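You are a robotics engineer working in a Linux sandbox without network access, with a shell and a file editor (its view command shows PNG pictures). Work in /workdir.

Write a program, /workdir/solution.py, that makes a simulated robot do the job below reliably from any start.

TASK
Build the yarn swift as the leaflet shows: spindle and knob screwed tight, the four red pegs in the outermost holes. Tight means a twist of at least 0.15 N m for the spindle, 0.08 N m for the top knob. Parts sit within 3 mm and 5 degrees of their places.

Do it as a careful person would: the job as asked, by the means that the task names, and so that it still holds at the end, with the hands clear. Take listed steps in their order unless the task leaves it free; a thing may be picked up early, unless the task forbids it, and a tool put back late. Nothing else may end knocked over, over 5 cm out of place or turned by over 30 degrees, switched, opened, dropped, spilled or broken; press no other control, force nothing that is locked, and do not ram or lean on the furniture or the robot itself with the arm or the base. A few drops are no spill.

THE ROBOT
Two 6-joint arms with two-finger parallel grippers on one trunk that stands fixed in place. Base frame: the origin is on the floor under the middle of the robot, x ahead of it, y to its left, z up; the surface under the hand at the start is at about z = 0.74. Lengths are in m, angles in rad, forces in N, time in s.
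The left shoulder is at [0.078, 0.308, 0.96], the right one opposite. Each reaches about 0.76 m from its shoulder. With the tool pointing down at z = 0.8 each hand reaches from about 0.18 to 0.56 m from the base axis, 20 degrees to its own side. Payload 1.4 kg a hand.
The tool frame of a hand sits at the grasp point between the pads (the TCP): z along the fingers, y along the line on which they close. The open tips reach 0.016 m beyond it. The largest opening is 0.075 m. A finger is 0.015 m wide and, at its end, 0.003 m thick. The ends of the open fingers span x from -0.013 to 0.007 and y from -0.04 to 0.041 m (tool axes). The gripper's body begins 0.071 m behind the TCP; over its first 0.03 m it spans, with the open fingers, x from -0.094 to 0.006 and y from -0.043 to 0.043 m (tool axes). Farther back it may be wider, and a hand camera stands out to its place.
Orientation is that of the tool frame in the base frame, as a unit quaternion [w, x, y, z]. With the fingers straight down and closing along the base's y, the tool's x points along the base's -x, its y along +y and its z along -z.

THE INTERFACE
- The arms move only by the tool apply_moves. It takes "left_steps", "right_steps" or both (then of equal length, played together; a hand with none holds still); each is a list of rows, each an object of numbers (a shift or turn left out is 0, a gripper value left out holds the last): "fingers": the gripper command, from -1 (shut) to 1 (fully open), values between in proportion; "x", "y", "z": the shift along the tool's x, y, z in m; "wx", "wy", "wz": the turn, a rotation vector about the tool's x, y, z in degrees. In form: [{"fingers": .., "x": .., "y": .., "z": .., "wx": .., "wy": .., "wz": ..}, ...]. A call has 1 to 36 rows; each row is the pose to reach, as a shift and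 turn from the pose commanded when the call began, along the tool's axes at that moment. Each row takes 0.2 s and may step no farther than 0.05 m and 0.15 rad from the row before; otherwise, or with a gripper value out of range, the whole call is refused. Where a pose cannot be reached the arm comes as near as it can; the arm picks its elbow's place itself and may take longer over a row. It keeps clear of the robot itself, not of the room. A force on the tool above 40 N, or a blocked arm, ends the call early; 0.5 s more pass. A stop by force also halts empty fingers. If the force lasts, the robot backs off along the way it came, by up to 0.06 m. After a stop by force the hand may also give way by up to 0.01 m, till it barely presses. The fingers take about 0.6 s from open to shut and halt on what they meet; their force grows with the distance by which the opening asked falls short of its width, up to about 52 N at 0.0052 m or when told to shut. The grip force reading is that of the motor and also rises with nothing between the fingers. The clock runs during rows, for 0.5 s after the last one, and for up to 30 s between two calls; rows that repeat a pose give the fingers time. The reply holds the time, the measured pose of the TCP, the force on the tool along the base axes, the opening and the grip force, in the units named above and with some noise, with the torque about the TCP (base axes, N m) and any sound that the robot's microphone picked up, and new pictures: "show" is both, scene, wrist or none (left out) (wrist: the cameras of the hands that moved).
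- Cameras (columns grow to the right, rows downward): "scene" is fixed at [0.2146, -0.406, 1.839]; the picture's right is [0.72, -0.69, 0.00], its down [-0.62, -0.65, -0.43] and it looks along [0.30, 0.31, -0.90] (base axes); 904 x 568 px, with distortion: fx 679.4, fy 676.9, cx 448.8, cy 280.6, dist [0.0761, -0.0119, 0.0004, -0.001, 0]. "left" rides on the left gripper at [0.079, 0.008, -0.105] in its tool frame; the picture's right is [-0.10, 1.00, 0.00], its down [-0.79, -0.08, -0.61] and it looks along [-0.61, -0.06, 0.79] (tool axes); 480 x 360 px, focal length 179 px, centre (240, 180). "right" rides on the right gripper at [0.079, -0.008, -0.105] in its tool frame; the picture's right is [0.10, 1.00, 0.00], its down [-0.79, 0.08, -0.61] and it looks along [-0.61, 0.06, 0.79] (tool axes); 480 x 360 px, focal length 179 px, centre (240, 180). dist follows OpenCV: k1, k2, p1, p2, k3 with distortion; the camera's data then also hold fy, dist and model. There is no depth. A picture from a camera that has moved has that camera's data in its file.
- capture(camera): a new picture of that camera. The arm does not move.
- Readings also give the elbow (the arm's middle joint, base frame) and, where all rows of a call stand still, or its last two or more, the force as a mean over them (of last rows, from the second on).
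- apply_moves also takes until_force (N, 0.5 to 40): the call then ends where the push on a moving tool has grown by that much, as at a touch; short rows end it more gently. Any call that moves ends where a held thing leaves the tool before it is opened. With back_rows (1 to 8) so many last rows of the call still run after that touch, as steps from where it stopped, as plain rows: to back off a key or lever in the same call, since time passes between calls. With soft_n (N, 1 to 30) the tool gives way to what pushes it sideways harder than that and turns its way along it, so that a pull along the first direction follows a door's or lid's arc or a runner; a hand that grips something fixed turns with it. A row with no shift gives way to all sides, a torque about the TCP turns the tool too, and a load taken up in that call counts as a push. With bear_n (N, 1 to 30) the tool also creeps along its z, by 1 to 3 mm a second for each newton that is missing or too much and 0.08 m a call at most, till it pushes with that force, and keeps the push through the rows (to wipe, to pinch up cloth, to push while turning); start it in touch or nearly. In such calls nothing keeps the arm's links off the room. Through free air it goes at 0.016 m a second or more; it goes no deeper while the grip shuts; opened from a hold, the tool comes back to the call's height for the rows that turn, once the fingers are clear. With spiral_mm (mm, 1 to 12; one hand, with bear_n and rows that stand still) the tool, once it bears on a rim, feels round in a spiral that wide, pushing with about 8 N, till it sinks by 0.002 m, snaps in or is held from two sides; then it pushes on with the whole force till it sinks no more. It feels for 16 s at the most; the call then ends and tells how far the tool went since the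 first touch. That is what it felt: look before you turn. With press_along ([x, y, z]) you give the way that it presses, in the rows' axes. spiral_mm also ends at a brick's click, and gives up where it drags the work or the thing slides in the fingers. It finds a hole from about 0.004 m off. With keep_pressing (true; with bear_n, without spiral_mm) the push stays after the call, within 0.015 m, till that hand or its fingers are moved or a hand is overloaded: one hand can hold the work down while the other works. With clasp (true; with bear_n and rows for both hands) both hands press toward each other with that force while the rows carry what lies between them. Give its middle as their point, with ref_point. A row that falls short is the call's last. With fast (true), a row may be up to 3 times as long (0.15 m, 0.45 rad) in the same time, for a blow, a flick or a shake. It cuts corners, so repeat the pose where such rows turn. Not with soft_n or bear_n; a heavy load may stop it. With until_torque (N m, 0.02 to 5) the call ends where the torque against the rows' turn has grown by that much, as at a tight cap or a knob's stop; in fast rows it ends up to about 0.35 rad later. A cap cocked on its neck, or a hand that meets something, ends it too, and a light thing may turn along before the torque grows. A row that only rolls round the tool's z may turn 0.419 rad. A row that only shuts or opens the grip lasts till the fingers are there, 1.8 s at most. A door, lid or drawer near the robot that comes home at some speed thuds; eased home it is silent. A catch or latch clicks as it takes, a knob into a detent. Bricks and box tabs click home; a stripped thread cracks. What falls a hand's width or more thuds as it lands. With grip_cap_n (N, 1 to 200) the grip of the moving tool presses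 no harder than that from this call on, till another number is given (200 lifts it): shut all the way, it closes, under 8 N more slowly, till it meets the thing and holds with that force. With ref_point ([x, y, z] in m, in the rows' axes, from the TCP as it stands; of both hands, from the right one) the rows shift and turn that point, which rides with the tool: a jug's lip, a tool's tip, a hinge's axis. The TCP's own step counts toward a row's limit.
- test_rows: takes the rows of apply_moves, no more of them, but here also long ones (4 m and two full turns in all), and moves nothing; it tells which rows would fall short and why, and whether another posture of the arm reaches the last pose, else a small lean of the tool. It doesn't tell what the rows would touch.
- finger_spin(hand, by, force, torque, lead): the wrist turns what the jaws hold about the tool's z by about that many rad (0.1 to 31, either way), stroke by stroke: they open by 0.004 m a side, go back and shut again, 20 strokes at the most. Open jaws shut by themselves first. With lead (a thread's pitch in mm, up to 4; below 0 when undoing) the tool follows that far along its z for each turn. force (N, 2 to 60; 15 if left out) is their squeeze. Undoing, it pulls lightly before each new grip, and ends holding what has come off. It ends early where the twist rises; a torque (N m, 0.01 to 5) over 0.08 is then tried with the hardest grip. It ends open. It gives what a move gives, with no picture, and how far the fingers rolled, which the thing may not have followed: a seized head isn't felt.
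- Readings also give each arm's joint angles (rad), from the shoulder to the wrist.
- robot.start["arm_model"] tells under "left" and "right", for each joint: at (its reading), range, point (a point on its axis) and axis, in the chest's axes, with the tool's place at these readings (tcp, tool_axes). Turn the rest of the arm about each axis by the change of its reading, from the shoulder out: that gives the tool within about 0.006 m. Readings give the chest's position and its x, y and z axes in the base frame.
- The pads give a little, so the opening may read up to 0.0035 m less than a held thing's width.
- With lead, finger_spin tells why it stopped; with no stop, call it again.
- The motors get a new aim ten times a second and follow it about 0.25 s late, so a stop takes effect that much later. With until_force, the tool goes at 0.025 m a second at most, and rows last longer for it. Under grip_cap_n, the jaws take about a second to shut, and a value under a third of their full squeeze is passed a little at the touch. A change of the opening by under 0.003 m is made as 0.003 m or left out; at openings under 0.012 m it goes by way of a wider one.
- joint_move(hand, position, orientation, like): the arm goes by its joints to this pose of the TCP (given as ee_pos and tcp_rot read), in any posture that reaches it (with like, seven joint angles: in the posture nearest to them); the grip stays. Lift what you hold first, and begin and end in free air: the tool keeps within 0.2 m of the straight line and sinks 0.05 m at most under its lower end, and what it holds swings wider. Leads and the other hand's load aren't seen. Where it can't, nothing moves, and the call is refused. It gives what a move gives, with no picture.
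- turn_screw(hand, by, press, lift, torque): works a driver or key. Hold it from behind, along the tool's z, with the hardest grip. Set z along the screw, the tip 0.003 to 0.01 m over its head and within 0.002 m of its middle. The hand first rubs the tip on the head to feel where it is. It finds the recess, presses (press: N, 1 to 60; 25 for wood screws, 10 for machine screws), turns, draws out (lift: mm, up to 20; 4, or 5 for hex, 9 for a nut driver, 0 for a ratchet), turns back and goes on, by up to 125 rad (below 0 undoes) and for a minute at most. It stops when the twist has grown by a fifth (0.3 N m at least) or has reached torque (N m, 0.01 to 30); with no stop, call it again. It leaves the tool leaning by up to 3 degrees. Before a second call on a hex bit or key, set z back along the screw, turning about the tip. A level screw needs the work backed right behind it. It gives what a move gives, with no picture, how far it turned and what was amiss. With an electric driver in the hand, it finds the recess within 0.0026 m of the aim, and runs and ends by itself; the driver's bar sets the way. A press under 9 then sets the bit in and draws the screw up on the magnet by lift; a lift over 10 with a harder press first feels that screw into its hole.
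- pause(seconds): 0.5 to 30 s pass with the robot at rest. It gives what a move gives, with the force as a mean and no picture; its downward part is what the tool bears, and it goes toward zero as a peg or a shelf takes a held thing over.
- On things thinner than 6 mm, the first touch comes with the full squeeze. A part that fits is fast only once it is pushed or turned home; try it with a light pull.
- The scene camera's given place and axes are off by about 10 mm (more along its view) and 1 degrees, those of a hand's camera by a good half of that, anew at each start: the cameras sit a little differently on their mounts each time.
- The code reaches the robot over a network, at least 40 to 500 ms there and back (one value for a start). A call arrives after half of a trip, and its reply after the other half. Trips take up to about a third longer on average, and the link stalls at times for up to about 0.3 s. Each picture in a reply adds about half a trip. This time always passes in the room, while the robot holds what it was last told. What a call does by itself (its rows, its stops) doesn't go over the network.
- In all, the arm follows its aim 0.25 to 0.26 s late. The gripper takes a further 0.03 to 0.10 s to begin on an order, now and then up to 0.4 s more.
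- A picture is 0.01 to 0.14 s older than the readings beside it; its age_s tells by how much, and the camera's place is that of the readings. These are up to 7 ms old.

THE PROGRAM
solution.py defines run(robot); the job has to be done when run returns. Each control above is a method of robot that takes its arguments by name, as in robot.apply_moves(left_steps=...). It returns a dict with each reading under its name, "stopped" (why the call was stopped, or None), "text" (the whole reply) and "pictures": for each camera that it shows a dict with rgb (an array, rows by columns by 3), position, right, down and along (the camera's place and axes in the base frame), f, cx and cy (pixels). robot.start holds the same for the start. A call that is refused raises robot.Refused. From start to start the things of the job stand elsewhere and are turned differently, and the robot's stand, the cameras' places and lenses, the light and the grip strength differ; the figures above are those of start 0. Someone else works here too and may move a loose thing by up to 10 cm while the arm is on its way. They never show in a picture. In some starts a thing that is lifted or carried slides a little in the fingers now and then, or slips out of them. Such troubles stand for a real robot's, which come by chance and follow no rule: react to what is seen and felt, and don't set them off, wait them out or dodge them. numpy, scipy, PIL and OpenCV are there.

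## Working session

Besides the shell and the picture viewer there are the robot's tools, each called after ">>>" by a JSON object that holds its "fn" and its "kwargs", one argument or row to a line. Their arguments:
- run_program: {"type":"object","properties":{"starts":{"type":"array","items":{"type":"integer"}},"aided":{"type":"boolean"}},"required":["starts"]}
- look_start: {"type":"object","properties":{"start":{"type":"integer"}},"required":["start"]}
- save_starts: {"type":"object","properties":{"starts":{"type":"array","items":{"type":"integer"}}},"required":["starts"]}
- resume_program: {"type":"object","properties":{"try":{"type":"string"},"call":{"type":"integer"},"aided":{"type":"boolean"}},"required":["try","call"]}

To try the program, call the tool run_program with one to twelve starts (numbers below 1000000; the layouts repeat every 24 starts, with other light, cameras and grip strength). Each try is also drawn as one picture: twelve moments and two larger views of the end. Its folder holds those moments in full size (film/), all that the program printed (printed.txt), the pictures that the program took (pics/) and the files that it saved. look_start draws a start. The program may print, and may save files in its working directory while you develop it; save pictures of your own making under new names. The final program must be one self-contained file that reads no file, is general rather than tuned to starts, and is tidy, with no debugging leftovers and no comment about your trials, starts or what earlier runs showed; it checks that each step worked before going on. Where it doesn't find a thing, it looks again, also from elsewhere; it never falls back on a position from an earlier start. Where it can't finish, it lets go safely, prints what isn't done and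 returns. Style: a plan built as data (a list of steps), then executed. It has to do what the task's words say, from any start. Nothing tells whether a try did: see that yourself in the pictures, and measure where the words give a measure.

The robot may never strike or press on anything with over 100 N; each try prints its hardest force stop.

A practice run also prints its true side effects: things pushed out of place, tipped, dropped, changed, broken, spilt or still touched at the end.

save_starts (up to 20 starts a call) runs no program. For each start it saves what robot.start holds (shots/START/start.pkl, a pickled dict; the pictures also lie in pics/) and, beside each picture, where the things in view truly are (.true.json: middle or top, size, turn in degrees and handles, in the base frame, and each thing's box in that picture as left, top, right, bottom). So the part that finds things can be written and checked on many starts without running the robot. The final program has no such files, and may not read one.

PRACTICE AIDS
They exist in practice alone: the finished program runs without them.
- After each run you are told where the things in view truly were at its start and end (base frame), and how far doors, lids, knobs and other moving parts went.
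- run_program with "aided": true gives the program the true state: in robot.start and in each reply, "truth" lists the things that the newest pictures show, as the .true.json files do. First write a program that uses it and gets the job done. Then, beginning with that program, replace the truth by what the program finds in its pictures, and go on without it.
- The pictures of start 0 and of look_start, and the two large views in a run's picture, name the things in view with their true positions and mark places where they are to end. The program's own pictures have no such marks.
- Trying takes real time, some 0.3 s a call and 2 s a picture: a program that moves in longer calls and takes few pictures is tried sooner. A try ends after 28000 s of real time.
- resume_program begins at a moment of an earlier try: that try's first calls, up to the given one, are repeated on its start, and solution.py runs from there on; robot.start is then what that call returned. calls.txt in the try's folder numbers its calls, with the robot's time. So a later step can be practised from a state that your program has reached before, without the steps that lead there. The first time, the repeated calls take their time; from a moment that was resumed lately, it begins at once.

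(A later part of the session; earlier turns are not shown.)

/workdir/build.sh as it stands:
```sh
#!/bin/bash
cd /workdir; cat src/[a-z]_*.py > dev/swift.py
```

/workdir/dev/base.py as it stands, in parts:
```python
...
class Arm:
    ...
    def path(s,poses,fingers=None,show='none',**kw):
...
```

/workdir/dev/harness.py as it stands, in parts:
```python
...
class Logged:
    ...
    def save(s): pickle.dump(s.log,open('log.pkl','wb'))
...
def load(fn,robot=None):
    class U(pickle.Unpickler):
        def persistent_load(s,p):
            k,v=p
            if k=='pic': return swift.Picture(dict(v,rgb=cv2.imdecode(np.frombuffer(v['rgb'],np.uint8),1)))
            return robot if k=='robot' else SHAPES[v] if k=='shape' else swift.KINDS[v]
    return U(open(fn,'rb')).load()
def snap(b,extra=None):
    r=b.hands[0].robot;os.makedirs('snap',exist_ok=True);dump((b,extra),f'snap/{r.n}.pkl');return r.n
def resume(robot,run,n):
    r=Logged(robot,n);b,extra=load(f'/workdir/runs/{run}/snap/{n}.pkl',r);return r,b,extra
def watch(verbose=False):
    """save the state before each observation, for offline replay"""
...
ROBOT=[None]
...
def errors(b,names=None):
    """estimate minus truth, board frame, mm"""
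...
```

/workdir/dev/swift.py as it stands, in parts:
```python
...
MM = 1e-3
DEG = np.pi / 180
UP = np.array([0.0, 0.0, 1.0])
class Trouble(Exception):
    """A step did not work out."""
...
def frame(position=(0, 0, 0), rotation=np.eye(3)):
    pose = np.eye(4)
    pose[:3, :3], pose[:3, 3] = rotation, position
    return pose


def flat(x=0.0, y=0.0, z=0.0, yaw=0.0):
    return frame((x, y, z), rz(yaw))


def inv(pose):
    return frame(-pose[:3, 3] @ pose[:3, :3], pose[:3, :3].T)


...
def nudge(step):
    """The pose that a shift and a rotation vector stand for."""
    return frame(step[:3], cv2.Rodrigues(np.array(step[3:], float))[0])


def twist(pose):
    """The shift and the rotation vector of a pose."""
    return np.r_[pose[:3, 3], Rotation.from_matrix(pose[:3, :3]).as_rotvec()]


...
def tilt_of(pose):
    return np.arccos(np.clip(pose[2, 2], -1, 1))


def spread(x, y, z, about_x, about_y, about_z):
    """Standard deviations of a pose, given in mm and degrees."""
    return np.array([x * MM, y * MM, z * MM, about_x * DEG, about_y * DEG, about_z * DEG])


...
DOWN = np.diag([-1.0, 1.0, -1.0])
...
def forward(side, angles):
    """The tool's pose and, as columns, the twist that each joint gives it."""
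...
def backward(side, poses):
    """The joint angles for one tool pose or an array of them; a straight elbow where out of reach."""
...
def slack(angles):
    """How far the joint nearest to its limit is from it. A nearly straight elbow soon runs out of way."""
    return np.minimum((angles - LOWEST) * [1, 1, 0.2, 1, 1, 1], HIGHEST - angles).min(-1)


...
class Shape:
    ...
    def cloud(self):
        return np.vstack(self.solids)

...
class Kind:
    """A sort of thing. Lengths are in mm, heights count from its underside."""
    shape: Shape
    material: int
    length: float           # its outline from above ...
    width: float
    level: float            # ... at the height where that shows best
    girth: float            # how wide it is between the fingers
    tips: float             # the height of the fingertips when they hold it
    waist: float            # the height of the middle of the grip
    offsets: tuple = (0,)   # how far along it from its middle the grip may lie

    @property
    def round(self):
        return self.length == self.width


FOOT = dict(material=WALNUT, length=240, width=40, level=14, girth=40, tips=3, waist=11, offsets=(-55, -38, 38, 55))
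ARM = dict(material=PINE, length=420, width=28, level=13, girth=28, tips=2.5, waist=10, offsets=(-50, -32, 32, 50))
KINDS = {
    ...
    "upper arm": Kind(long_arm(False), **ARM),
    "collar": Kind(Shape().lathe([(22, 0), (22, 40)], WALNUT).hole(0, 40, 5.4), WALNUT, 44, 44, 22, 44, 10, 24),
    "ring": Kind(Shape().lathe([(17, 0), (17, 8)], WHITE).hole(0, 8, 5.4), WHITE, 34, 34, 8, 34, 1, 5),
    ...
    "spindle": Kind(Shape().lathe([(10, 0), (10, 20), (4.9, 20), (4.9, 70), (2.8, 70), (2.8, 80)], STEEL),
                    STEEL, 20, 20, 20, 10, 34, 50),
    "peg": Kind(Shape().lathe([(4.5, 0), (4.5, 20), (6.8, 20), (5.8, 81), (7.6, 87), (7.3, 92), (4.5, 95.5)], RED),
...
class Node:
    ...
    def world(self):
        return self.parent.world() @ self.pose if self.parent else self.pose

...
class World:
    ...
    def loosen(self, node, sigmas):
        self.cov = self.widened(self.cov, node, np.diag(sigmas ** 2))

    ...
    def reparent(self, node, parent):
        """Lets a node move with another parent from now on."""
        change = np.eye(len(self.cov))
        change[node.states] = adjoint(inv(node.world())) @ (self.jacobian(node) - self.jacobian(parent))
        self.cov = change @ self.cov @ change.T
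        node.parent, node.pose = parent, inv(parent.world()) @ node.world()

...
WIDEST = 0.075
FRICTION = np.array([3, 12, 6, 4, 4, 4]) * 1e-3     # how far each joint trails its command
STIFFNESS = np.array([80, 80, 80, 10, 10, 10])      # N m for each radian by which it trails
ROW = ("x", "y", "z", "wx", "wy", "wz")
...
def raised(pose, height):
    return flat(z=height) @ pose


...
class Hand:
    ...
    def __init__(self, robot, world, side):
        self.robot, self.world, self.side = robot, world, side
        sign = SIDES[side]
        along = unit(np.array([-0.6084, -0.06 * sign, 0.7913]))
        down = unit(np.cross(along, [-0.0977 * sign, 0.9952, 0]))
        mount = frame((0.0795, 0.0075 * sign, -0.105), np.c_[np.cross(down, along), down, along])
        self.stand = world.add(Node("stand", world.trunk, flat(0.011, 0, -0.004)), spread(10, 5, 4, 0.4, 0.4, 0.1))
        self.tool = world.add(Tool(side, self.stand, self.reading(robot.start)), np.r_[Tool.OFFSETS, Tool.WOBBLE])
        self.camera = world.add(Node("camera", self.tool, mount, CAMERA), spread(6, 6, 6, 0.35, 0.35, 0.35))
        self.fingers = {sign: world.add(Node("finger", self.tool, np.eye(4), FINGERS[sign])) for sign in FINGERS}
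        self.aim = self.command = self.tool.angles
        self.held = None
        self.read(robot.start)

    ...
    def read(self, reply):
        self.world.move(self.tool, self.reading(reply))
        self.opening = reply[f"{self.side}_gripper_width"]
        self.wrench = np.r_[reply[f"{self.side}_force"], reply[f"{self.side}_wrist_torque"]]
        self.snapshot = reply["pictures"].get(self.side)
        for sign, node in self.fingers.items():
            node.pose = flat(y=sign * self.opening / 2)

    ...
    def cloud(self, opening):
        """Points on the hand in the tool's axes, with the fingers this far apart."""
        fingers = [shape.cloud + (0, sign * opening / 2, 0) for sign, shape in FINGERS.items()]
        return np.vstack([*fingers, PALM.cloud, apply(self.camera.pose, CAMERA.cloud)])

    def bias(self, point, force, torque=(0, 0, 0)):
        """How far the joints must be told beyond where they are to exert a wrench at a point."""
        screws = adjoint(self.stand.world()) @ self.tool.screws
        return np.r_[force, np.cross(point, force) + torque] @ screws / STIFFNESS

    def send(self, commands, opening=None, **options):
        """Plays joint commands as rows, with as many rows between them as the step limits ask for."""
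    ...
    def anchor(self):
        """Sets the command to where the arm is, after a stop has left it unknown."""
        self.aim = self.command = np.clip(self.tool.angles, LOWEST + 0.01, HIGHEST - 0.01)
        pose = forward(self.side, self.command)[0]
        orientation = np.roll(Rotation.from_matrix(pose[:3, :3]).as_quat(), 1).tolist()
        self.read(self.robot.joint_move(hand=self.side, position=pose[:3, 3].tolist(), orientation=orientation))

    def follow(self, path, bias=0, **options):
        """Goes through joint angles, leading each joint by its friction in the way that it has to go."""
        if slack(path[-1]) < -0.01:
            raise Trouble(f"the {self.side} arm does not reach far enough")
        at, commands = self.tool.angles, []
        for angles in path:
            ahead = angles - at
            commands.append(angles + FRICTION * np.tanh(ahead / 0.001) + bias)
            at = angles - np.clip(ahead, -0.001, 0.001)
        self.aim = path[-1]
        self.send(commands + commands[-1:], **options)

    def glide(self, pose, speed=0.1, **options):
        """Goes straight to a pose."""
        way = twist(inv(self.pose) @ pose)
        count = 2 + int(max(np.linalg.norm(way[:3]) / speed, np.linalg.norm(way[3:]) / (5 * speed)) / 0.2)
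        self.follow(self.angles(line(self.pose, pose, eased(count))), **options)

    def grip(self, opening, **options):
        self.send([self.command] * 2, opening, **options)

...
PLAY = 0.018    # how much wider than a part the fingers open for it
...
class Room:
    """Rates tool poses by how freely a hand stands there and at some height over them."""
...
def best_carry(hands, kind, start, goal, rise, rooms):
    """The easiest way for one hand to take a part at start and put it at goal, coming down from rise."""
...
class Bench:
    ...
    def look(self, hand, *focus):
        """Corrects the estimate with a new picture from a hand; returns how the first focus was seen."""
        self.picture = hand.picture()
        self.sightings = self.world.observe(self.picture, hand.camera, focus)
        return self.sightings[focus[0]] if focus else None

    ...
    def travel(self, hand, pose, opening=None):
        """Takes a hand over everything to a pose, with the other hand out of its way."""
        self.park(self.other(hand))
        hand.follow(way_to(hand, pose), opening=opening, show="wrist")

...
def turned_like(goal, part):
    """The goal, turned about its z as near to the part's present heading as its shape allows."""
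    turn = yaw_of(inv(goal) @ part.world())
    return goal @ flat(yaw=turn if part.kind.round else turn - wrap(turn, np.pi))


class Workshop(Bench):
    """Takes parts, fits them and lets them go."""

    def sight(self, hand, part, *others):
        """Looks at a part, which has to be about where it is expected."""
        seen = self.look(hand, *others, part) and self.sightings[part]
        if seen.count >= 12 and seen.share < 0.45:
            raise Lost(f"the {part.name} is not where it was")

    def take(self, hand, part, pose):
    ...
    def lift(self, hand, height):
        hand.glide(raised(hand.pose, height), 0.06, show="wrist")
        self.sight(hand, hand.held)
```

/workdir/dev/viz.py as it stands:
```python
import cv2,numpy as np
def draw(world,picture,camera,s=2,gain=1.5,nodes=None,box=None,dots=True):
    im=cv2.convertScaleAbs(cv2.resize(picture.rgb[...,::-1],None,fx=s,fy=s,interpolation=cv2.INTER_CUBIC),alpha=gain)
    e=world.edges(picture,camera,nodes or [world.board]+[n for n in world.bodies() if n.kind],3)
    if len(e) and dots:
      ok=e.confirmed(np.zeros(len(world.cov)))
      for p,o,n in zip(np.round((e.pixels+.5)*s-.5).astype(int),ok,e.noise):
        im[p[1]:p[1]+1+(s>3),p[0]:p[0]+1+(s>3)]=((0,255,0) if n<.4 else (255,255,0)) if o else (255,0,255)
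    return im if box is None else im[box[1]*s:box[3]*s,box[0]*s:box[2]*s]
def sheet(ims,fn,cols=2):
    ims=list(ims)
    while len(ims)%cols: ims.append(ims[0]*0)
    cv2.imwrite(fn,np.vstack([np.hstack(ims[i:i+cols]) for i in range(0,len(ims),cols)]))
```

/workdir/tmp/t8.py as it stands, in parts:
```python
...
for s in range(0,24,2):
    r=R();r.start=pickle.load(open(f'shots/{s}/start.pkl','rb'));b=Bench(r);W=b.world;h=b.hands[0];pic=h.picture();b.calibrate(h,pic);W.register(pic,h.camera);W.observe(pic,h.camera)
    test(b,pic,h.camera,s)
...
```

>>> {"fn": "run_program", "kwargs": {
  "starts": [9,1],
  "aided": true
}}

```text
start 9: the program ran to its end; ended at 86 s after 26 calls; force stops 0; side effects: ys cross is still touched; picture: runs/014_start9/film.png
truly, at the start (base frame, m): studded foot middle [0.485, 0.0, 0.763], turned -90.0 degrees; cross foot middle [0.475, -0.335, 0.758], turned 0.0 degrees; wooden collar middle [0.576, -0.112, 0.768], turned 89.0 degrees; bearing ring middle [0.472, -0.403, 0.744], turned 140.0 degrees; lower arm middle [0.278, 0.0, 0.757], turned -90.0 degrees; upper arm middle [0.338, 0.0, 0.757], turned -90.0 degrees; brass washer middle [0.305, -0.27, 0.758], turned -90.0 degrees; skein peg middle [0.56, 0.325, 0.796], turned -90.0 degrees; skein peg middle [0.49, 0.325, 0.796], turned -90.0 degrees; skein peg middle [0.56, 0.27, 0.796], turned -90.0 degrees; skein peg middle [0.49, 0.27, 0.796], turned -90.0 degrees; spindle middle [0.56, 0.19, 0.788], turned -90.0 degrees; top knob middle [0.45, -0.255, 0.757], turned -90.0 degrees; tea towel middle [0.402, 0.501, 0.76], its own corners [[0.445, 0.488, 0.741], [0.481, 0.608, 0.742], [0.404, 0.588, 0.742], [0.287, 0.444, 0.741]], 24% lying open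; work board middle [0.43, 0.0, 0.752], turned -90.0 degrees
truly, at the end (base frame, m): studded foot middle [0.485, 0.0, 0.763], turned -90.0 degrees; cross foot middle [0.485, -0.001, 0.768], turned 0.0 degrees; wooden collar middle [0.576, -0.112, 0.768], turned 89.0 degrees; bearing ring middle [0.472, -0.403, 0.744], turned 140.0 degrees; lower arm middle [0.278, 0.0, 0.757], turned -90.0 degrees; upper arm middle [0.338, 0.0, 0.757], turned -90.0 degrees; brass washer middle [0.305, -0.27, 0.758], turned -90.0 degrees; skein peg middle [0.56, 0.325, 0.796], turned -90.0 degrees; skein peg middle [0.49, 0.325, 0.796], turned -90.0 degrees; skein peg middle [0.56, 0.27, 0.796], turned -90.0 degrees; skein peg middle [0.49, 0.27, 0.796], turned -90.0 degrees; spindle middle [0.56, 0.19, 0.788], turned -90.0 degrees; top knob middle [0.45, -0.255, 0.757], turned -90.0 degrees; work board middle [0.43, 0.0, 0.752], turned -90.0 degrees; tea towel middle [0.402, 0.501, 0.76], its own corners [[0.445, 0.488, 0.741], [0.481, 0.608, 0.742], [0.404, 0.588, 0.742], [0.287, 0.444, 0.741]], 24% lying open; swift leaflet middle [0.731, -0.335, 0.873], turned -90.0 degrees
snap 14 studd [0, 0, 0] cross [-1, -1, 0] lower [-1, 1, 0] upper [-1, 0, 0] colla [0, 0, 0] ring [-1, -2, 0] washe [-2, 0, 0] knob [-1, -1, 0] spind [1, 0, 0] peg 1 [0, 1, 0] peg 2 [1, 1, 0] peg 3 [1, 1, 0] peg 4 [1, 1, 0]
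0.014245986938476562 1.6711859722319637 right [   2.9 -336.3   20.1] [13.3 -0.1 20.1] 20.008339695881318
   look[15] all 0.92 tool [ 1.8  2.4  1.2 -6.9  4.7 -0.9] cross foot 145 0.99
   look[16] all 0.90 tool [-0.5  0.6  0.5 -4.2  0.4 -2.2] cross foot 196 0.98
   look[17] all 0.90 tool [ 0.1 -0.2  0.2 -1.8  1.4  1.3] cross foot 240 0.98
open 0.0394 [-0.03  0.    0.03 -3.09 -0.    0.54]
   look[19] all 0.90 tool [ 1.3  0.8  0.8 -0.4  1.4  0.1] cross foot 221 0.96
snap 19 [ 0.2   0.7  -2.9   0.02  0.   -0.01]
   look[20] all 0.92 tool [ 0.4 -1.3  0.7  1.6  7.6 -5.4] studded foot 191 0.99 cross foot 202 0.98
   look[21] all 0.89 tool [ 0.3 -0.4 -0.1  3.5 -1.   2.6] studded foot 196 0.98 cross foot 215 0.96
26 [  2.6   2.3  22.1   8.5 -16.7   1.7] [  2.8   2.8  22.1   9.9 -15.5  -1.6] [0.1 0.3 0.7]
   look[22] all 0.90 tool [ 0.7  0.   0.7 -0.1  2.2 -0.9] studded foot 197 0.97 cross foot 216 0.96
25 [ 2.8  2.8 22.   8.1 -9.1  0.9] [  3.3   2.8  21.    8.1 -11.5   1.7] [ 4.1  2.3 -0.7]
   look[23] all 0.88 tool [ 0.1  0.2 -0.1  0.8  0.2 -0.7] studded foot 199 0.97 cross foot 216 0.96
25 [  3.    2.5  21.2   5.1 -11.2  -3.9] [  3.1   2.3  21.2   5.9 -11.5  -3.7] [-2.2 -1.6 -2.5]
   look[24] all 0.90 tool [-0.7 -0.5 -0.9 -0.9  0.3 -0.2] studded foot 204 0.99 cross foot 215 0.97
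15 [ 0.9  0.3 17.1  2.5 -0.8  3.2] [ 0.4  0.8 18.1  1.7 -1.2  3.6] [1.7 1.2 1.2]
   look[25] all 0.88 tool [ 0.2  0.2 -0.4 -1.4  0.8 -0.5] studded foot 206 0.96 cross foot 215 0.98
5 [ 0.1  0.8  9.3  2.4 -2.7 -2.6] [ 0.4  0.6  9.6  1.  -3.2 -1.4] [-0.8 -0.8  3.4]
   look[26] all 0.88 tool [-0.   0.1 -0.4  1.3 -0.5  0.7] studded foot 205 0.97 cross foot 215 0.97
-3 [ 0.1  0.6  9.1  3.4 -1.3  0.3] [ 0.2  0.6  9.5  4.4 -0.5 -0.8] [-3.7 -2.   6.3]
26 studd [0, 0, 0] cross [-1, 1, -1] lower [-1, 1, 0] upper [-1, 1, 0] colla [0, 0, 0] ring [-1, -2, 0] washe [-2, 0, 0] knob [-1, -1, 1] spind [1, 0, 0] peg 1 [1, 1, 0] peg 2 [1, 1, 0] peg 3 [1, 1, 0] peg 4 [1, 1, 0]

start 1: the program ran to its end; ended at 89 s after 23 calls; force stops 0; side effects: none; picture: runs/014_start1/film.png
truly, at the start (base frame, m): studded foot middle [0.485, 0.0, 0.763], turned -90.0 degrees; cross foot middle [0.512, -0.352, 0.758], turned -178.0 degrees; wooden collar middle [0.556, -0.158, 0.768], turned -5.0 degrees; bearing ring middle [0.365, -0.437, 0.744], turned -1.0 degrees; lower arm middle [0.278, 0.0, 0.757], turned -90.0 degrees; upper arm middle [0.338, 0.0, 0.757], turned -90.0 degrees; brass washer middle [0.305, -0.27, 0.758], turned -90.0 degrees; skein peg middle [0.56, 0.325, 0.796], turned -90.0 degrees; skein peg middle [0.49, 0.325, 0.796], turned -90.0 degrees; skein peg middle [0.56, 0.27, 0.796], turned -90.0 degrees; skein peg middle [0.49, 0.27, 0.796], turned -90.0 degrees; spindle middle [0.56, 0.19, 0.788], turned -90.0 degrees; top knob middle [0.45, -0.255, 0.757], turned -90.0 degrees; tea towel middle [0.402, 0.501, 0.76], its own corners [[0.445, 0.488, 0.741], [0.481, 0.608, 0.742], [0.404, 0.588, 0.742], [0.287, 0.444, 0.741]], 24% lying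 open; work board middle [0.43, 0.0, 0.752], turned -90.0 degrees; swift leaflet middle [0.745, -0.34, 0.873], turned -90.0 degrees
truly, at the end (base frame, m): studded foot middle [0.485, 0.0, 0.763], turned -90.0 degrees; cross foot middle [0.497, -0.349, 0.758], turned -177.0 degrees; wooden collar middle [0.556, -0.158, 0.768], turned -5.0 degrees; bearing ring middle [0.365, -0.437, 0.744], turned -1.0 degrees; lower arm middle [0.278, 0.0, 0.757], turned -90.0 degrees; upper arm middle [0.338, 0.0, 0.757], turned -90.0 degrees; brass washer middle [0.305, -0.27, 0.758], turned -90.0 degrees; skein peg middle [0.56, 0.325, 0.796], turned -90.0 degrees; skein peg middle [0.49, 0.325, 0.796], turned -90.0 degrees; skein peg middle [0.56, 0.27, 0.796], turned -90.0 degrees; skein peg middle [0.49, 0.27, 0.796], turned -90.0 degrees; spindle middle [0.56, 0.19, 0.788], turned -90.0 degrees; top knob middle [0.45, -0.255, 0.757], turned -90.0 degrees; tea towel middle [0.402, 0.501, 0.76], its own corners [[0.445, 0.488, 0.741], [0.481, 0.608, 0.742], [0.404, 0.588, 0.742], [0.287, 0.444, 0.741]], 24% lying open; swift leaflet middle [0.745, -0.34, 0.873], turned -90.0 degrees; work board middle [0.43, 0.0, 0.752], turned -90.0 degrees
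snap 15 studd [0, 0, 0] cross [0, -1, 0] lower [0, 0, 0] upper [-1, 0, 0] colla [0, -1, 0] ring [-1, -2, 0] washe [-1, 0, 0] knob [-1, -1, 1] spind [0, 0, 0] peg 1 [0, 1, 0] peg 2 [1, 1, 0] peg 3 [1, 1, 0] peg 4 [1, 1, 0]
0.014462709426879883 1.6832446833229557 right [  40.3 -354.9   20.1] [13.4 -0.1 20. ] 19.999363023435013
   look[17] all 0.93 tool [  1.7   2.5   2.  -10.   13.9  11.3] cross foot 175 0.94
   look[18] all 0.89 tool [ 1.7  1.9  0.2 -5.8  3.9  3.5] cross foot 212 0.88
   look[19] all 0.88 tool [ 0.3  0.6 -0.2 -0.3  2.4 -1.2] cross foot 212 0.91
open 0.0395 [-0.03  0.    0.03  3.09  0.   -0.54]
   look[21] all 0.91 tool [ 2.   0.1  0.1 -1.5  6.8 -0.7] cross foot 190 0.94
snap 21 [-0.3  -0.1  -3.4  -0.05  0.05 -0.04]
   [22] apply_moves stopped in row 6 (right hand): the held thing left the tool; the commanded pose is now the measured one []
the right arm was stopped: stopped in row 6 (right hand): the held thing left the tool; the commanded pose is now the measured one
23 studd [0, 0, 0] cross [9, -6, 91] lower [-1, 0, 0] upper [-1, 0, 0] colla [0, -1, 0] ring [-1, -2, 0] washe [-1, 0, 0] knob [0, -1, 1] spind [1, 0, 0] peg 1 [0, 1, 0] peg 2 [1, 1, 0] peg 3 [1, 1, 0] peg 4 [1, 1, 0]
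```

```bash
cd /workdir && python3 - <<'E'
import pickle,numpy as np,glob,sys
sys.path.insert(0,'dev')
from swift import *
np.set_printoptions(precision=1,suppress=True,linewidth=200)
# reconstruct commands from the logs; lag when the joint last moved up / down
for run in ['011_start5','011_start21','011_start14','014_start9','014_start1','012_start8']:
    L=pickle.load(open(f'runs/{run}/log.pkl','rb'));s=int(run.split('start')[1]);st=pickle.load(open(f'shots/{s}/start.pkl','rb'))
    def rd(r,side):
        w,*xyz=r[f'{side}_tcp_rot'];return backward(side,frame(r[f'{side}_ee_pos'],Rotation.from_quat([*xyz,w]).as_matrix()))
    for side in ('right','left'):
        cmd=rd(st,side);rows=[]
        for n,name,kw,r in L:
            if name=='joint_move' or r['stopped']: break
            if f'{side}_steps' in kw:
                o=forward(side,cmd)[0];P=[cmd]+[backward(side,o@nudge(np.array([row[k] for k in ROW])*np.repeat([1,DEG],3))) for row in kw[f'{side}_steps']]
                cmd=P[-1];q=rd(r,side)
                if len(P)>6: rows.append(np.r_[(cmd-q)*1e3,np.sign(P[-1]-P[-5])*(abs(P[-1]-P[-5])>.012)])
        R=np.array(rows)
        print(run,side,' | '.join(f"{np.round(R[R[:,6+j]>0,j]).astype(int)} {np.round(R[R[:,6+j]<0,j]).astype(int)}" for j in range(6)))
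E
```

```text
011_start5 right [2 1 4] [-5  1 -5] | [18 10 14] [ -2  -4 -13] | [2 7 3] [-17  -4  -8] | [6] [-5 -1] | [] [] | [6] []
011_start5 left [ 7  6 10] [-4 -5 -5] | [12  7 17 18] [-13  -5  -6] | [12  2 -3 -1] [-11   8  -7] | [8 7] [-11  -1] | [] [] | [6 5] [-10]
011_start21 right [4 3] [-4 -8] | [12  1] [-10  -4] | [10  1] [-7 18] | [] [] | [] [] | [] [0]
011_start21 left [7] [-2  0 -1] | [14 13 10] [-10 -11] | [11  8] [-6 -2] | [2] [-8 -9 -2] | [] [] | [8] []
011_start14 right [] [-2 -8] | [16] [-9] | [9] [-14] | [] [-9] | [] [] | [5] []
011_start14 left [3] [-4  1] | [12 10] [-7] | [5] [-12] | [6] [-2] | [] [] | [4] [-2]
014_start9 right [3 8 5 5] [-7 -7 -3 -3] | [14  8 10 13  1] [ -6 -12] | [ 3  8  5 10] [-16  -1  -3 -13] | [4 8] [-10  -8  -6 -19] | [] [] | [13  7] [-3 -5]
014_start9 left [1 3] [-5 -4 -3] | [ 5 10] [ -7 -12] | [ 4 -4  9] [ 1 -6] | [0] [-3] | [] [] | [ 8  1 11  7] [-4]
014_start1 right [2 2 0 2 7] [-5 -5] | [13 15  9 14  7] [-14 -14] | [11 15 12  4] [-12 -11 -11] | [10 17] [ -7 -10  -1] | [] [] | [11  2] [ 0 -3 -7]
014_start1 left [1 2 1 3] [-3 -5 -3 -2] | [17 12 15] [ -8 -13  -6] | [9 5 2] [-21 -10  -5 -16] | [16] [-8  0  4] | [] [] | [ 8  1  6 10] [-3]
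012_start8 right [4 4 4] [-2 -4 -1 -4 -3] | [10 21  8 10 11] [-14 -12  -6  -9] | [10  5  1  6  8] [ -3 -24  -1  -5] | [  1  66 120] [-9 -4 -6 -8] | [] [] | [4 1 4] []
012_start8 left [-1  0  3  7] [-5 -1] | [14 16] [ -8  -6 -10] | [6 2 5] [-10 -14  -1] | [6] [-4  0 -3] | [] [] | [10  3] []
```

```bash
cd /workdir && ls runs/014_start1/film/ runs/014_start1/ && cat runs/014_start1/calls.txt | tail -5 | cut -c1-300
```

```text
runs/014_start1/:
calls.txt
film
film.png
log.pkl
obs
pics
printed.txt
snap
solution.py

runs/014_start1/film/:
00_0s.png
01_5s.png
02_12s.png
03_29s.png
04_37s.png
05_43s.png
06_55s.png
07_64s.png
08_70s.png
09_81s.png
10_86s.png
11_89s.png
19 82.7 s apply_moves
20 84.6 s apply_moves
21 86.2 s apply_moves
22 87.8 s apply_moves
23 88.7 s joint_move
```

```bash
cd /workdir && python3 - <<'E'
p='src/d_hands.py';s=open(p).read()
a=s.index('    def follow(');b=s.index('    def glide(')
s=s[:a]+'''    def follow(self, path, bias=None, **options):
        """Goes through joint angles, leading each joint by its friction in the way that it has to go.

        A bias presses on something. Without one the way is free, and what is left over improves the lead.
        """
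        if slack(path[-1]) < -0.01:
            raise Trouble(f"the {self.side} arm does not reach far enough")
        at, commands = self.tool.angles, []
        load = self.bias(self.held.world()[:3, 3], self.held.kind.weight * UP) if self.held else 0
        for angles in path:
            way = np.tanh((angles - at) / 0.001)
            commands.append(angles + self.friction * way + self.trim + load + (0 if bias is None else bias))
            at = angles - np.clip(angles - at, -0.001, 0.001)
        self.aim = path[-1]
        self.send(commands + commands[-1:], **options)
        if bias is None:
            miss = np.clip(self.aim - self.tool.angles, -0.01, 0.01)
            self.trim = np.clip(self.trim + 0.5 * miss, -0.02, 0.02)
            self.friction = np.clip(self.friction + 0.3 * miss * way, FRICTION / 2, FRICTION * 2)

'''+s[b:]
s=s.replace("        self.held = None\n","        self.friction, self.trim = FRICTION, np.zeros(6)\n        self.held = None\n")
s=s.replace("FRICTION = np.array([3, 12, 6, 4, 4, 4])","FRICTION = np.array([4, 11, 7, 5, 5, 5])")
open(p,'w').write(s)
p='src/b_shapes.py';s=open(p).read()
s=s.replace('''    offsets: tuple''','''    weight: float = 0       # in N
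    offsets: tuple''').replace("waist=11, offsets","waist=11, weight=1.3, offsets").replace("waist=10, offsets","waist=10, weight=1.1, offsets")
s=s.replace("44, 10, 24),","44, 10, 24, 0.4),").replace("10, 34, 50),","10, 34, 50, 0.8),")
open(p,'w').write(s)
E
./build.sh; cat > solution.py <<'E'
import sys; sys.path.insert(0,'/workdir/dev')
from swift import *
from harness import *
def mm(v): return (np.array(v)*1e3).round(1)
def run(robot):
    robot,b,c=resume(robot,'014_start9',19);ROBOT[0]=robot;W=b.world;watch(True)
    for h in b.hands: h.friction,h.trim=FRICTION,np.zeros(6)
    h=c.hand;part=h.held;base=b.parts['studded foot'];seat=flat(yaw=np.pi/2)
    try:
        b.travel(h,raised(c.put,.045));b.sight(h,part,base)
        goal=lambda z:raised(turned_like(base.world()@seat,part),z*MM)
        for off in ((0,0,30),(3,0,30),(0,2,30),(0,0,40),(0,0,30)):
          for i in range(5):
            G=flat(*np.array(off)*MM)@goal(0);h.glide(G@inv(part.pose),.05);print(off,mm(twist(inv(G)@part.world())),'miss',mm(h.aim-h.tool.angles),'lag',mm(h.command-h.tool.angles))
          print(mm(h.trim),mm(h.friction))
    except Trouble as e: print(e)
    finally: robot.save();print(robot.n,errors(b))
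E
```

```text
(no output)
```

>>> {"fn": "resume_program", "kwargs": {
  "try": "014_start9",
  "call": 19,
  "aided": true
}}

```text
start 9: the program ran to its end; ended at 108 s after 26 calls; force stops 0; side effects: ys cross is still touched; picture: runs/015_start9/film.png
truly, at the start (base frame, m): studded foot middle [0.485, 0.0, 0.763], turned -90.0 degrees; cross foot middle [0.475, -0.335, 0.758], turned 0.0 degrees; wooden collar middle [0.576, -0.112, 0.768], turned 89.0 degrees; bearing ring middle [0.472, -0.403, 0.744], turned 140.0 degrees; lower arm middle [0.278, 0.0, 0.757], turned -90.0 degrees; upper arm middle [0.338, 0.0, 0.757], turned -90.0 degrees; brass washer middle [0.305, -0.27, 0.758], turned -90.0 degrees; skein peg middle [0.56, 0.325, 0.796], turned -90.0 degrees; skein peg middle [0.49, 0.325, 0.796], turned -90.0 degrees; skein peg middle [0.56, 0.27, 0.796], turned -90.0 degrees; skein peg middle [0.49, 0.27, 0.796], turned -90.0 degrees; spindle middle [0.56, 0.19, 0.788], turned -90.0 degrees; top knob middle [0.45, -0.255, 0.757], turned -90.0 degrees; tea towel middle [0.402, 0.501, 0.76], its own corners [[0.445, 0.488, 0.741], [0.481, 0.608, 0.742], [0.404, 0.588, 0.742], [0.287, 0.444, 0.741]], 24% lying open; work board middle [0.43, 0.0, 0.752], turned -90.0 degrees
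truly, at the end (base frame, m): studded foot middle [0.485, 0.0, 0.763], turned -90.0 degrees; cross foot middle [0.483, 0.001, 0.783], turned 0.0 degrees; wooden collar middle [0.576, -0.112, 0.768], turned 89.0 degrees; bearing ring middle [0.472, -0.403, 0.744], turned 140.0 degrees; lower arm middle [0.278, 0.0, 0.757], turned -90.0 degrees; upper arm middle [0.338, 0.0, 0.757], turned -90.0 degrees; brass washer middle [0.305, -0.27, 0.758], turned -90.0 degrees; skein peg middle [0.56, 0.325, 0.796], turned -90.0 degrees; skein peg middle [0.49, 0.325, 0.796], turned -90.0 degrees; skein peg middle [0.56, 0.27, 0.796], turned -90.0 degrees; skein peg middle [0.49, 0.27, 0.796], turned -90.0 degrees; spindle middle [0.56, 0.19, 0.788], turned -90.0 degrees; top knob middle [0.45, -0.255, 0.757], turned -90.0 degrees; work board middle [0.43, 0.0, 0.752], turned -90.0 degrees; tea towel middle [0.402, 0.501, 0.76], its own corners [[0.445, 0.488, 0.741], [0.481, 0.608, 0.742], [0.404, 0.588, 0.742], [0.287, 0.444, 0.741]], 24% lying open; swift leaflet middle [0.731, -0.335, 0.873], turned -90.0 degrees
-2.1  1.3 -2.8] miss [ 1.  -0.8  9.5 -7.  -0.4  2. ] lag [ -1.1 -20.    1.1 -12.1  -6.1  -0.1]
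(3, 0, 30) [ 0.4 -0.9 -0.3  0.5 -0.6  0.8] miss [-1.9 -2.2  2.8 -1.7  0.3  1.1] lag [  1.5 -18.8   6.  -15.4  -6.1   4.4]
[ 0.4 -3.2  6.  -3.7 -0.7  1.4] [ 2.4 10.4  4.3  3.   3.4  2.8]
(0, 2, 30) [-0.7  0.6 -1.5  0.9 -2.3  2.7] miss [ 2.6 -4.5  2.3  0.8 -2.2 -5.1] lag [  5.4 -26.    7.8 -14.1 -10.6  -6.5]
(0, 2, 30) [ 0.4  0.8 -2.   2.2 -4.1 -1.5] miss [ 0.9 -4.6  1.1 -1.3 -0.7  0.8] lag [  5.7 -29.7   8.3 -10.8 -11.   -4.7]
(0, 2, 30) [ 0.   0.4 -0.5 -1.7 -0.  -0.9] miss [ 1.1  1.  -4.4  4.3 -1.4  0.1] lag [  5.7 -27.7   2.7  -9.8 -10.7   2.2]
(0, 2, 30) [ 0.5  0.7 -1.4  0.3 -2.  -1.2] miss [ 0.7 -0.7 -4.1  2.9 -0.9  0.8] lag [  6.3  -5.8  -7.8  -4.7 -12.2   0.6]
(0, 2, 30) [ 0.7  1.3  0.2  6.6  0.  -0.1] miss [-0.8  1.6 -1.6 -4.2  5.1 -0.5] lag [  4.5 -21.2  -8.5  -9.4  -6.2   2. ]
[ 2.7 -6.7  2.6 -2.5 -0.8 -0.5] [ 3.7 12.3  6.   2.5  3.6  4.1]
(0, 0, 40) [-0.   0.4 -1.3  1.6 -1.7 -3.5] miss [ 0.4 -3.9  2.1 -1.5  0.9  3.1] lag [ -0.7 -30.9  -6.2  -9.5  -1.1   6.5]
(0, 0, 40) [ 0.1 -1.   0.6  1.1  2.3  4.7] miss [-2.3  0.2  1.5 -0.   1.5 -3. ] lag [  1.5 -29.8   5.4 -13.4  -0.6   2.9]
(0, 0, 40) [ 1.4  1.  -1.6  0.2 -3.9  0.7] miss [ 0.7  1.5 -8.4  3.8 -2.7 -0.8] lag [ -0.9 -11.9  -3.8  -7.5  -3.1  -5.3]
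(0, 0, 40) [ 1.1 -1.   1.1  0.2 -3.3  0.7] miss [-2.1  0.2  5.5 -8.9 -1.6  1.9] lag [  1.8  -3.2  -2.8 -15.8 -10.5  -1.7]
(0, 0, 40) [-1.2 -0.6  0.3 -3.8  4.7  1.4] miss [ 0.8  1.1 -2.6  7.8 -0.6 -2.1] lag [ -1.  -11.8  -1.1  -8.6 -10.5   1.8]
[ 1.4 -7.1  1.6 -1.8 -2.1 -1. ] [ 2.6 13.7  3.5  2.5  4.1  3.3]
(0, 0, 30) [-0.9 -2.3  4.  -6.2 11.5 -2.2] miss [-3.6  8.8 -2.9  5.5  3.9  5.1] lag [-0.3  7.4 -2.7 -7.3 -4.8  1. ]
(0, 0, 30) [ 0.2 -0.5 -1.1 -2.1 -0.8  1. ] miss [-0.2 -1.6 -1.6  3.8 -2.3 -0.2] lag [-2.6  4.  -9.8 -1.4 -3.6  3.9]
(0, 0, 30) [ 0.6  0.2  0.7  1.5 -2.7 -1.6] miss [-0.3  0.3  3.5 -7.3 -0.1  2. ] lag [ -1.3 -25.7  -5.7  -9.1  -8.6   3.1]
(0, 0, 30) [-0.2 -0.   0.2 -0.1  1.3  0.7] miss [ 0.1  0.6 -0.6  1.2  0.5 -0.9] lag [ -1.2  -6.6  -0.9 -10.3  -5.5   4. ]
(0, 0, 30) [ 0.1 -0.7 -0.2 -2.1 -0.6  1. ] miss [-0.3 -0.6  0.5  1.  -2.2 -0.1] lag [-0.8 -2.7 -5.6 -5.4 -6.5  0.1]
[-0.7 -3.4  1.   0.3 -2.1  2. ] [ 2.1 15.7  3.5  2.8  2.5  2.5]
45 studd [0, 0, 0] cross [2, 0, 5] lower [-1, 1, 0] upper [-1, 1, 0] colla [0, 0, 0] ring [-1, -2, 0] washe [-2, 0, 0] knob [0, -1, 1] spind [1, 0, 0] peg 1 [1, 1, 0] peg 2 [1, 1, 0] peg 3 [1, 1, 0] peg 4 [1, 1, 0]
```

```bash
cd /workdir && python3 - <<'E'
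import pickle,numpy as np
L=pickle.load(open('runs/015_start9/log.pkl','rb'))
for n,name,kw,r in L[:4]+L[4::3]:
    t=[x for x in r.get('truth') or [] if x['name']=='cross foot'][0]
    print(n,r['time'],r['right_ee_pos'],t['centre'],t['tilt'],t['foot_top_z'],((np.array(r['right_ee_pos'])-t['centre'])*1e3).round(1),r['right_gripper_width'],r['right_gripper_force'])
E
```

```text
20 75.4 [0.4417, 0.0091, 0.8174] [0.486, -0.001, 0.805] 0 [0.794, 0.815] [-44.3  10.1  12.4] 0.0394 57.1
21 77.2 [0.4407, 0.0096, 0.8016] [0.486, -0.001, 0.789] 0 [0.778, 0.8] [-45.3  10.6  12.6] 0.0394 56.9
22 78.4 [0.4405, 0.0087, 0.801] [0.485, -0.001, 0.788] 0 [0.778, 0.798] [-44.5   9.7  13. ] 0.0394 57.0
23 79.7 [0.4401, 0.0099, 0.8008] [0.485, 0.0, 0.787] 0 [0.777, 0.797] [-44.9   9.9  13.8] 0.0394 57.3
24 80.9 [0.439, 0.009, 0.7989] [0.484, -0.001, 0.786] 0 [0.775, 0.796] [-45.   10.   12.9] 0.0394 57.4
27 84.7 [0.4432, 0.0098, 0.8011] [0.486, 0.002, 0.787] 0 [0.777, 0.798] [-42.8   7.8  14.1] 0.0394 56.9
30 88.4 [0.4423, 0.0103, 0.8] [0.486, 0.001, 0.786] 0 [0.776, 0.797] [-43.7   9.3  14. ] 0.0394 56.9
33 92.2 [0.4396, 0.011, 0.7998] [0.484, 0.001, 0.786] 0 [0.775, 0.796] [-44.4  10.   13.8] 0.0394 57.6
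36 96.0 [0.4397, 0.009, 0.809] [0.482, 0.001, 0.795] 0 [0.784, 0.805] [-42.3   8.   14. ] 0.0394 57.0
39 99.8 [0.4386, 0.0101, 0.8115] [0.482, 0.001, 0.794] 4 [0.775, 0.813] [-43.4   9.1  17.5] 0.0394 56.5
42 103.8 [0.4393, 0.0096, 0.7992] [0.483, 0.002, 0.782] 4 [0.764, 0.801] [-43.7   7.6  17.2] 0.0394 56.4
45 107.5 [0.4394, 0.0097, 0.8001] [0.483, 0.001, 0.783] 4 [0.764, 0.801] [-43.6   8.7  17.1] 0.0394 56.2
```

```bash
cd /workdir && cat >> src/g_skills.py <<'E'

    def poise(self, hand, base, seat, height):
        """Brings the held part to rest at some height over its seat on base."""
        part = hand.held
        for _ in range(4):
            hand.glide(raised(turned_like(base.world() @ seat, part), height) @ inv(part.pose), 0.06, show="wrist")
            self.sight(hand, part, base)
            miss = misfit(part, base, seat)
            if np.hypot(*miss[:2]) < 1.3 * MM and np.linalg.norm(miss[3:]) < DEG:
                break

    def sink(self, hand, base, seat, near=1.2 * MM):
        """Lowers the held part onto its seat, and feels around in a spiral wherever it catches."""
        part, stalls = hand.held, 0
        for _ in range(24):
            height = misfit(part, base, seat)[2]
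            if height < near:
                return
            if stalls > 5:
                break
            goal = turned_like(base.world() @ seat, part)
            depth = (5 + stalls) * MM if stalls else 12 * MM
            offsets = spiral(min(1.5 + stalls, 4) * MM) if stalls else np.zeros((4, 3))
            offsets[:, 2] = np.maximum(height - depth * np.minimum(np.arange(1, len(offsets) + 1) / 4, 1), -6 * MM)
            path = np.array([frame(offset) @ goal @ inv(part.pose) for offset in offsets])
            hand.follow(hand.angles(path), 0, show="wrist")
            self.sight(hand, part, base)
            stalls = 0 if misfit(part, base, seat)[2] < height - 2.5 * MM else stalls + 1
            TRACE(stalls, misfit(part, base, seat), hand.wrench[:3])
        raise Trouble(f"the {part.name} does not go home")

    def release(self, hand, base):
        """Takes the strain off the held part, leaves it on base and backs off to where the fingers are over it."""
        part = hand.held
        hand.follow([hand.tool.angles], 0)
        self.world.reparent(part, base)
        hand.held, part.stray = None, np.diag(spread(2, 2, 4, 2, 2, 3) ** 2)
        self.world.loosen(part, spread(0.7, 0.7, 1, 0.5, 0.5, 0.5))
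        hand.grip(part.kind.girth * MM + PLAY / 2)
        top = part.shape.cloud[:, 2].max() - part.kind.tips * MM
        hand.glide(raised(hand.pose, top + 0.015), 0.06, show="wrist")
E
python3 - <<'E'
p='/workdir/src/g_skills.py';s=open(p).read()
s=s.replace('''class Workshop(''','''def misfit(part, base, seat):
    """How far a part is from its seat on base, as a twist."""
    return twist(inv(turned_like(base.world() @ seat, part)) @ part.world())


def spiral(radius, turns=3):
    """Level offsets that wind out to a radius and return to the middle."""
    angles = np.arange(1, 8 * turns + 3) * np.pi / 4
    radii = radius * np.interp(angles / (2 * np.pi), [0, turns - 0.5, turns, turns + 0.25], [0.2, 1, 1, 0])
    return np.c_[radii * np.cos(angles), radii * np.sin(angles), 0 * angles]


def TRACE(*values):
    print("     ", *[(v * (1e3 if len(v) == 6 else 1)).round(1) if isinstance(v, np.ndarray) else v for v in values])


class Workshop(''')
open(p,'w').write(s)
E
./build.sh; cat > solution.py <<'E'
import sys; sys.path.insert(0,'/workdir/dev')
from swift import *
from harness import *
def mm(v): return (np.array(v)*1e3).round(1)
def run(robot):
    robot,b,c=resume(robot,'014_start9',19);ROBOT[0]=robot;W=b.world;watch(False)
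    for h in b.hands: h.friction,h.trim=FRICTION,np.zeros(6)
    h=c.hand;part=h.held;base=b.parts['studded foot'];seat=flat(yaw=np.pi/2)
    try:
        b.travel(h,raised(c.put,.04));b.sight(h,part,base)
        b.poise(h,base,seat,.026);print(mm(misfit(part,base,seat)))
        b.sink(h,base,seat);b.release(h,base);b.look(h,part);print(mm(misfit(part,base,seat)),snap(b));watch(True)
        part=b.parts['spindle'];seat=flat(z=.02)
        c=best_carry(b.hands,part.kind,part.world(),base.world()@seat,.03,[Room(W,[part])]*2);h=c.hand
        print(c.strain,h.side,mm(c.take[:3,3]),mm(c.put[:3,3]),tilt_of(c.take@frame(rotation=DOWN))/DEG)
        b.take(h,part,c.take);print('open',h.opening,twist(part.pose))
        b.lift(h,.025);print('snap',snap(b,c),h.wrench)
        b.travel(h,raised(c.put,.03));b.sight(h,part,base)
        b.poise(h,base,seat,.016);print(mm(misfit(part,base,seat)),snap(b,c))
        b.sink(h,base,seat)
    except Trouble as e: print(e)
    finally: robot.save();print(robot.n,errors(b));snap(b,c)
E
```

```text
(no output)
```

>>> {"fn": "resume_program", "kwargs": {
  "try": "014_start9",
  "call": 19,
  "aided": true
}}

```text
start 9: the program ran to its end; ended at 143 s after 16 calls; force stops 0; side effects: ys cross is still touched; picture: runs/016_start9/film.png
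truly, at the start (base frame, m): studded foot middle [0.485, 0.0, 0.763], turned -90.0 degrees; cross foot middle [0.475, -0.335, 0.758], turned 0.0 degrees; wooden collar middle [0.576, -0.112, 0.768], turned 89.0 degrees; bearing ring middle [0.472, -0.403, 0.744], turned 140.0 degrees; lower arm middle [0.278, 0.0, 0.757], turned -90.0 degrees; upper arm middle [0.338, 0.0, 0.757], turned -90.0 degrees; brass washer middle [0.305, -0.27, 0.758], turned -90.0 degrees; skein peg middle [0.56, 0.325, 0.796], turned -90.0 degrees; skein peg middle [0.49, 0.325, 0.796], turned -90.0 degrees; skein peg middle [0.56, 0.27, 0.796], turned -90.0 degrees; skein peg middle [0.49, 0.27, 0.796], turned -90.0 degrees; spindle middle [0.56, 0.19, 0.788], turned -90.0 degrees; top knob middle [0.45, -0.255, 0.757], turned -90.0 degrees; tea towel middle [0.402, 0.501, 0.76], its own corners [[0.445, 0.488, 0.741], [0.481, 0.608, 0.742], [0.404, 0.588, 0.742], [0.287, 0.444, 0.741]], 24% lying open; work board middle [0.43, 0.0, 0.752], turned -90.0 degrees
truly, at the end (base frame, m): studded foot middle [0.487, 0.001, 0.763], turned -90.0 degrees; cross foot middle [0.488, 0.002, 0.768], turned 0.0 degrees; wooden collar middle [0.576, -0.112, 0.768], turned 89.0 degrees; bearing ring middle [0.472, -0.403, 0.744], turned 140.0 degrees; lower arm middle [0.278, 0.0, 0.757], turned -90.0 degrees; upper arm middle [0.338, 0.0, 0.757], turned -90.0 degrees; brass washer middle [0.305, -0.27, 0.758], turned -90.0 degrees; skein peg middle [0.56, 0.325, 0.796], turned -90.0 degrees; skein peg middle [0.49, 0.325, 0.796], turned -90.0 degrees; skein peg middle [0.56, 0.27, 0.796], turned -90.0 degrees; skein peg middle [0.49, 0.27, 0.796], turned -90.0 degrees; spindle middle [0.56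, 0.19, 0.788], turned -90.0 degrees; top knob middle [0.45, -0.255, 0.757], turned -90.0 degrees; work board middle [0.43, 0.0, 0.752], turned -90.0 degrees; tea towel middle [0.402, 0.501, 0.76], its own corners [[0.445, 0.488, 0.741], [0.481, 0.608, 0.742], [0.404, 0.588, 0.742], [0.287, 0.444, 0.741]], 24% lying open; swift leaflet middle [0.731, -0.335, 0.873], turned -90.0 degrees
[ 0.1  0.  27.   1.6 -0.5  2.6]
      0 [-1.1 -1.1 20.  -0.3 -0.  -0.5] [-0.3  0.4  2. ]
      1 [-1.2 -1.1 20.  -1.8  1.5  0.2] [0.8 0.7 6.5]
      2 [-1.2 -1.  20.  -2.4 -0.9 -0.9] [1.7 1.2 0.6]
      3 [-1.2 -1.1 20.  -3.8  2.5 -0.7] [0.7 1.  0. ]
      4 [-1.2 -1.3 19.4 -2.1  0.2 -0. ] [0.7 1.1 0.3]
      0 [-0.7 -0.6  9.9  1.3 -7.7 -1.2] [ 2.9  2.6 -1.8]
      1 [-1.  -0.6  9.9  4.2 -0.2  1.4] [0.8 0.1 5.2]
      2 [-1.  -0.6 10.1  5.4  4.1 -0.1] [1.4 1.5 0.8]
      3 [-1.2 -0.6 10.  -0.4  6.3 -0.4] [3.4 3.2 1.7]
      4 [-1.3 -0.9 10.  -0.7  5.1  1.2] [1.9 2.6 1.4]
      5 [-1.  -0.9 10.   3.5  3.3  4.7] [-0.2  0.4  0.2]
      6 [-1.3 -0.9 10.  -1.3  9.7 -1.8] [1.7 1.8 1.9]
the cross foot does not go home
35 studd [-1, 0, 0] cross [-1, 0, 0] lower [-1, 1, 0] upper [-1, 1, 0] colla [0, 0, 0] ring [-2, -2, 0] washe [-2, 0, 0] knob [-1, -1, 1] spind [1, 1, 0] peg 1 [1, 1, 0] peg 2 [1, 1, 0] peg 3 [1, 0, 0] peg 4 [1, 1, 0]
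```

```bash
cd /workdir && cat > solution.py <<'E'
import sys; sys.path.insert(0,'/workdir/dev')
from swift import *
from harness import *
def mm(v): return (np.array(v)*1e3).round(1)
def run(robot):
    robot,b,c=resume(robot,'014_start9',19);ROBOT[0]=robot;W=b.world;watch(False)
    for h in b.hands: h.friction,h.trim=FRICTION,np.zeros(6)
    h=c.hand;part=h.held;base=b.parts['studded foot'];seat=flat(yaw=np.pi/2)
    try:
        b.travel(h,raised(c.put,.04));h.follow([h.tool.angles],0)
        q0=h.tool.angles;c0=h.command.copy();E=np.eye(6)
        out=[]
        for d in (16,-16,16,-16,16,-16,0):
            h.send([c0+E[1]*d*1e-3]*2);out.append(mm(h.tool.angles-q0))
        print(np.array(out))
        for j in (4,3,0,2):
            out=[];q0=h.tool.angles
            for d in list(range(3,14,1))+list(range(4,-8,-1)):
                h.send([c0+E[j]*d*1e-3]*1);out.append(mm(h.tool.angles-q0))
            out=np.array(out);print(j,out[:,j],'others',np.ptp(out,axis=0))
    except Trouble as e: print(e)
    finally: robot.save();print(robot.n)
E
```

```text
(no output)
```

>>> {"fn": "resume_program", "kwargs": {
  "try": "014_start9",
  "call": 19
}}

```text
start 9: the program ran to its end; ended at 163 s after 101 calls; force stops 0; side effects: ys cross is still touched; picture: runs/017_start9/film.png
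truly, at the start (base frame, m): studded foot middle [0.485, 0.0, 0.763], turned -90.0 degrees; cross foot middle [0.475, -0.335, 0.758], turned 0.0 degrees; wooden collar middle [0.576, -0.112, 0.768], turned 89.0 degrees; bearing ring middle [0.472, -0.403, 0.744], turned 140.0 degrees; lower arm middle [0.278, 0.0, 0.757], turned -90.0 degrees; upper arm middle [0.338, 0.0, 0.757], turned -90.0 degrees; brass washer middle [0.305, -0.27, 0.758], turned -90.0 degrees; skein peg middle [0.56, 0.325, 0.796], turned -90.0 degrees; skein peg middle [0.49, 0.325, 0.796], turned -90.0 degrees; skein peg middle [0.56, 0.27, 0.796], turned -90.0 degrees; skein peg middle [0.49, 0.27, 0.796], turned -90.0 degrees; spindle middle [0.56, 0.19, 0.788], turned -90.0 degrees; top knob middle [0.45, -0.255, 0.757], turned -90.0 degrees; tea towel middle [0.402, 0.501, 0.76], its own corners [[0.445, 0.488, 0.741], [0.481, 0.608, 0.742], [0.404, 0.588, 0.742], [0.287, 0.444, 0.741]], 24% lying open; work board middle [0.43, 0.0, 0.752], turned -90.0 degrees
truly, at the end (base frame, m): studded foot middle [0.485, 0.0, 0.763], turned -90.0 degrees; cross foot middle [0.487, 0.002, 0.801], turned 0.0 degrees; wooden collar middle [0.576, -0.112, 0.768], turned 89.0 degrees; bearing ring middle [0.472, -0.403, 0.744], turned 140.0 degrees; lower arm middle [0.278, 0.0, 0.757], turned -90.0 degrees; upper arm middle [0.338, 0.0, 0.757], turned -90.0 degrees; brass washer middle [0.305, -0.27, 0.758], turned -90.0 degrees; skein peg middle [0.56, 0.325, 0.796], turned -90.0 degrees; skein peg middle [0.49, 0.325, 0.796], turned -90.0 degrees; skein peg middle [0.56, 0.27, 0.796], turned -90.0 degrees; skein peg middle [0.49, 0.27, 0.796], turned -90.0 degrees; spindle middle [0.56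, 0.19, 0.788], turned -90.0 degrees; top knob middle [0.45, -0.255, 0.757], turned -90.0 degrees; work board middle [0.43, 0.0, 0.752], turned -90.0 degrees; tea towel middle [0.402, 0.501, 0.76], its own corners [[0.445, 0.488, 0.741], [0.481, 0.608, 0.742], [0.404, 0.588, 0.742], [0.287, 0.444, 0.741]], 24% lying open; swift leaflet middle [0.731, -0.335, 0.873], turned -90.0 degrees
[[  1.7   0.2   2.7  -5.6   0.1   0.6]
 [  0.3  -1.1   2.   -2.3  -1.3   0. ]
 [  1.4   0.    4.5 -10.2  -0.   -0.9]
 [  0.7  -2.6   4.3   2.8   0.7  -1.2]
 [  3.3   1.1   6.7  -1.7  -1.3  -1.7]
 [  0.6  -0.2   2.9   1.8   0.7  -1.2]
 [  1.7   0.3   4.4  -1.6  -0.8  -1.9]]
4 [ 0.   0.   5.7  5.8  5.8  5.8  5.8  5.8  5.7  5.7  5.7  6.1  6.2  5.9  4.8  4.8  4.8  4.8  4.8 -0.7 -0.8 -0.8 -0.8] others [3.1 2.  7.9 6.9 7.  1.9]
3 [ 0.9  1.2  0.9  0.6  1.7  0.9  0.3  0.2  1.1  1.4  0.5  2.2 -2.2 -1.9 -1.9  0.9 -3.2 -4.4 -3.8 -3.8 -3.1 -3.1 -5.4] others [3.4 2.4 8.  7.6 3.8 3.4]
0 [-2.3 -1.1 -0.3  0.7  1.   1.2  1.5  3.8  5.1  7.6  9.5  4.1  5.   4.2  3.6  2.6  2.6  1.5 -1.4 -1.2 -1.2 -1.3 -3.7] others [13.2  2.9  8.1  7.6  3.7  6.3]
2 [ 2.3  2.3  7.9 10.  10.   9.8 10.7 10.  16.7 16.3 18.9  8.3  8.1  6.6 -1.8 -2.  -2.2 -2.4 -1.8 -3.5 -2.5 -2.  -9. ] others [ 4.1  2.6 27.9 13.5  3.6  3.4]
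120
```

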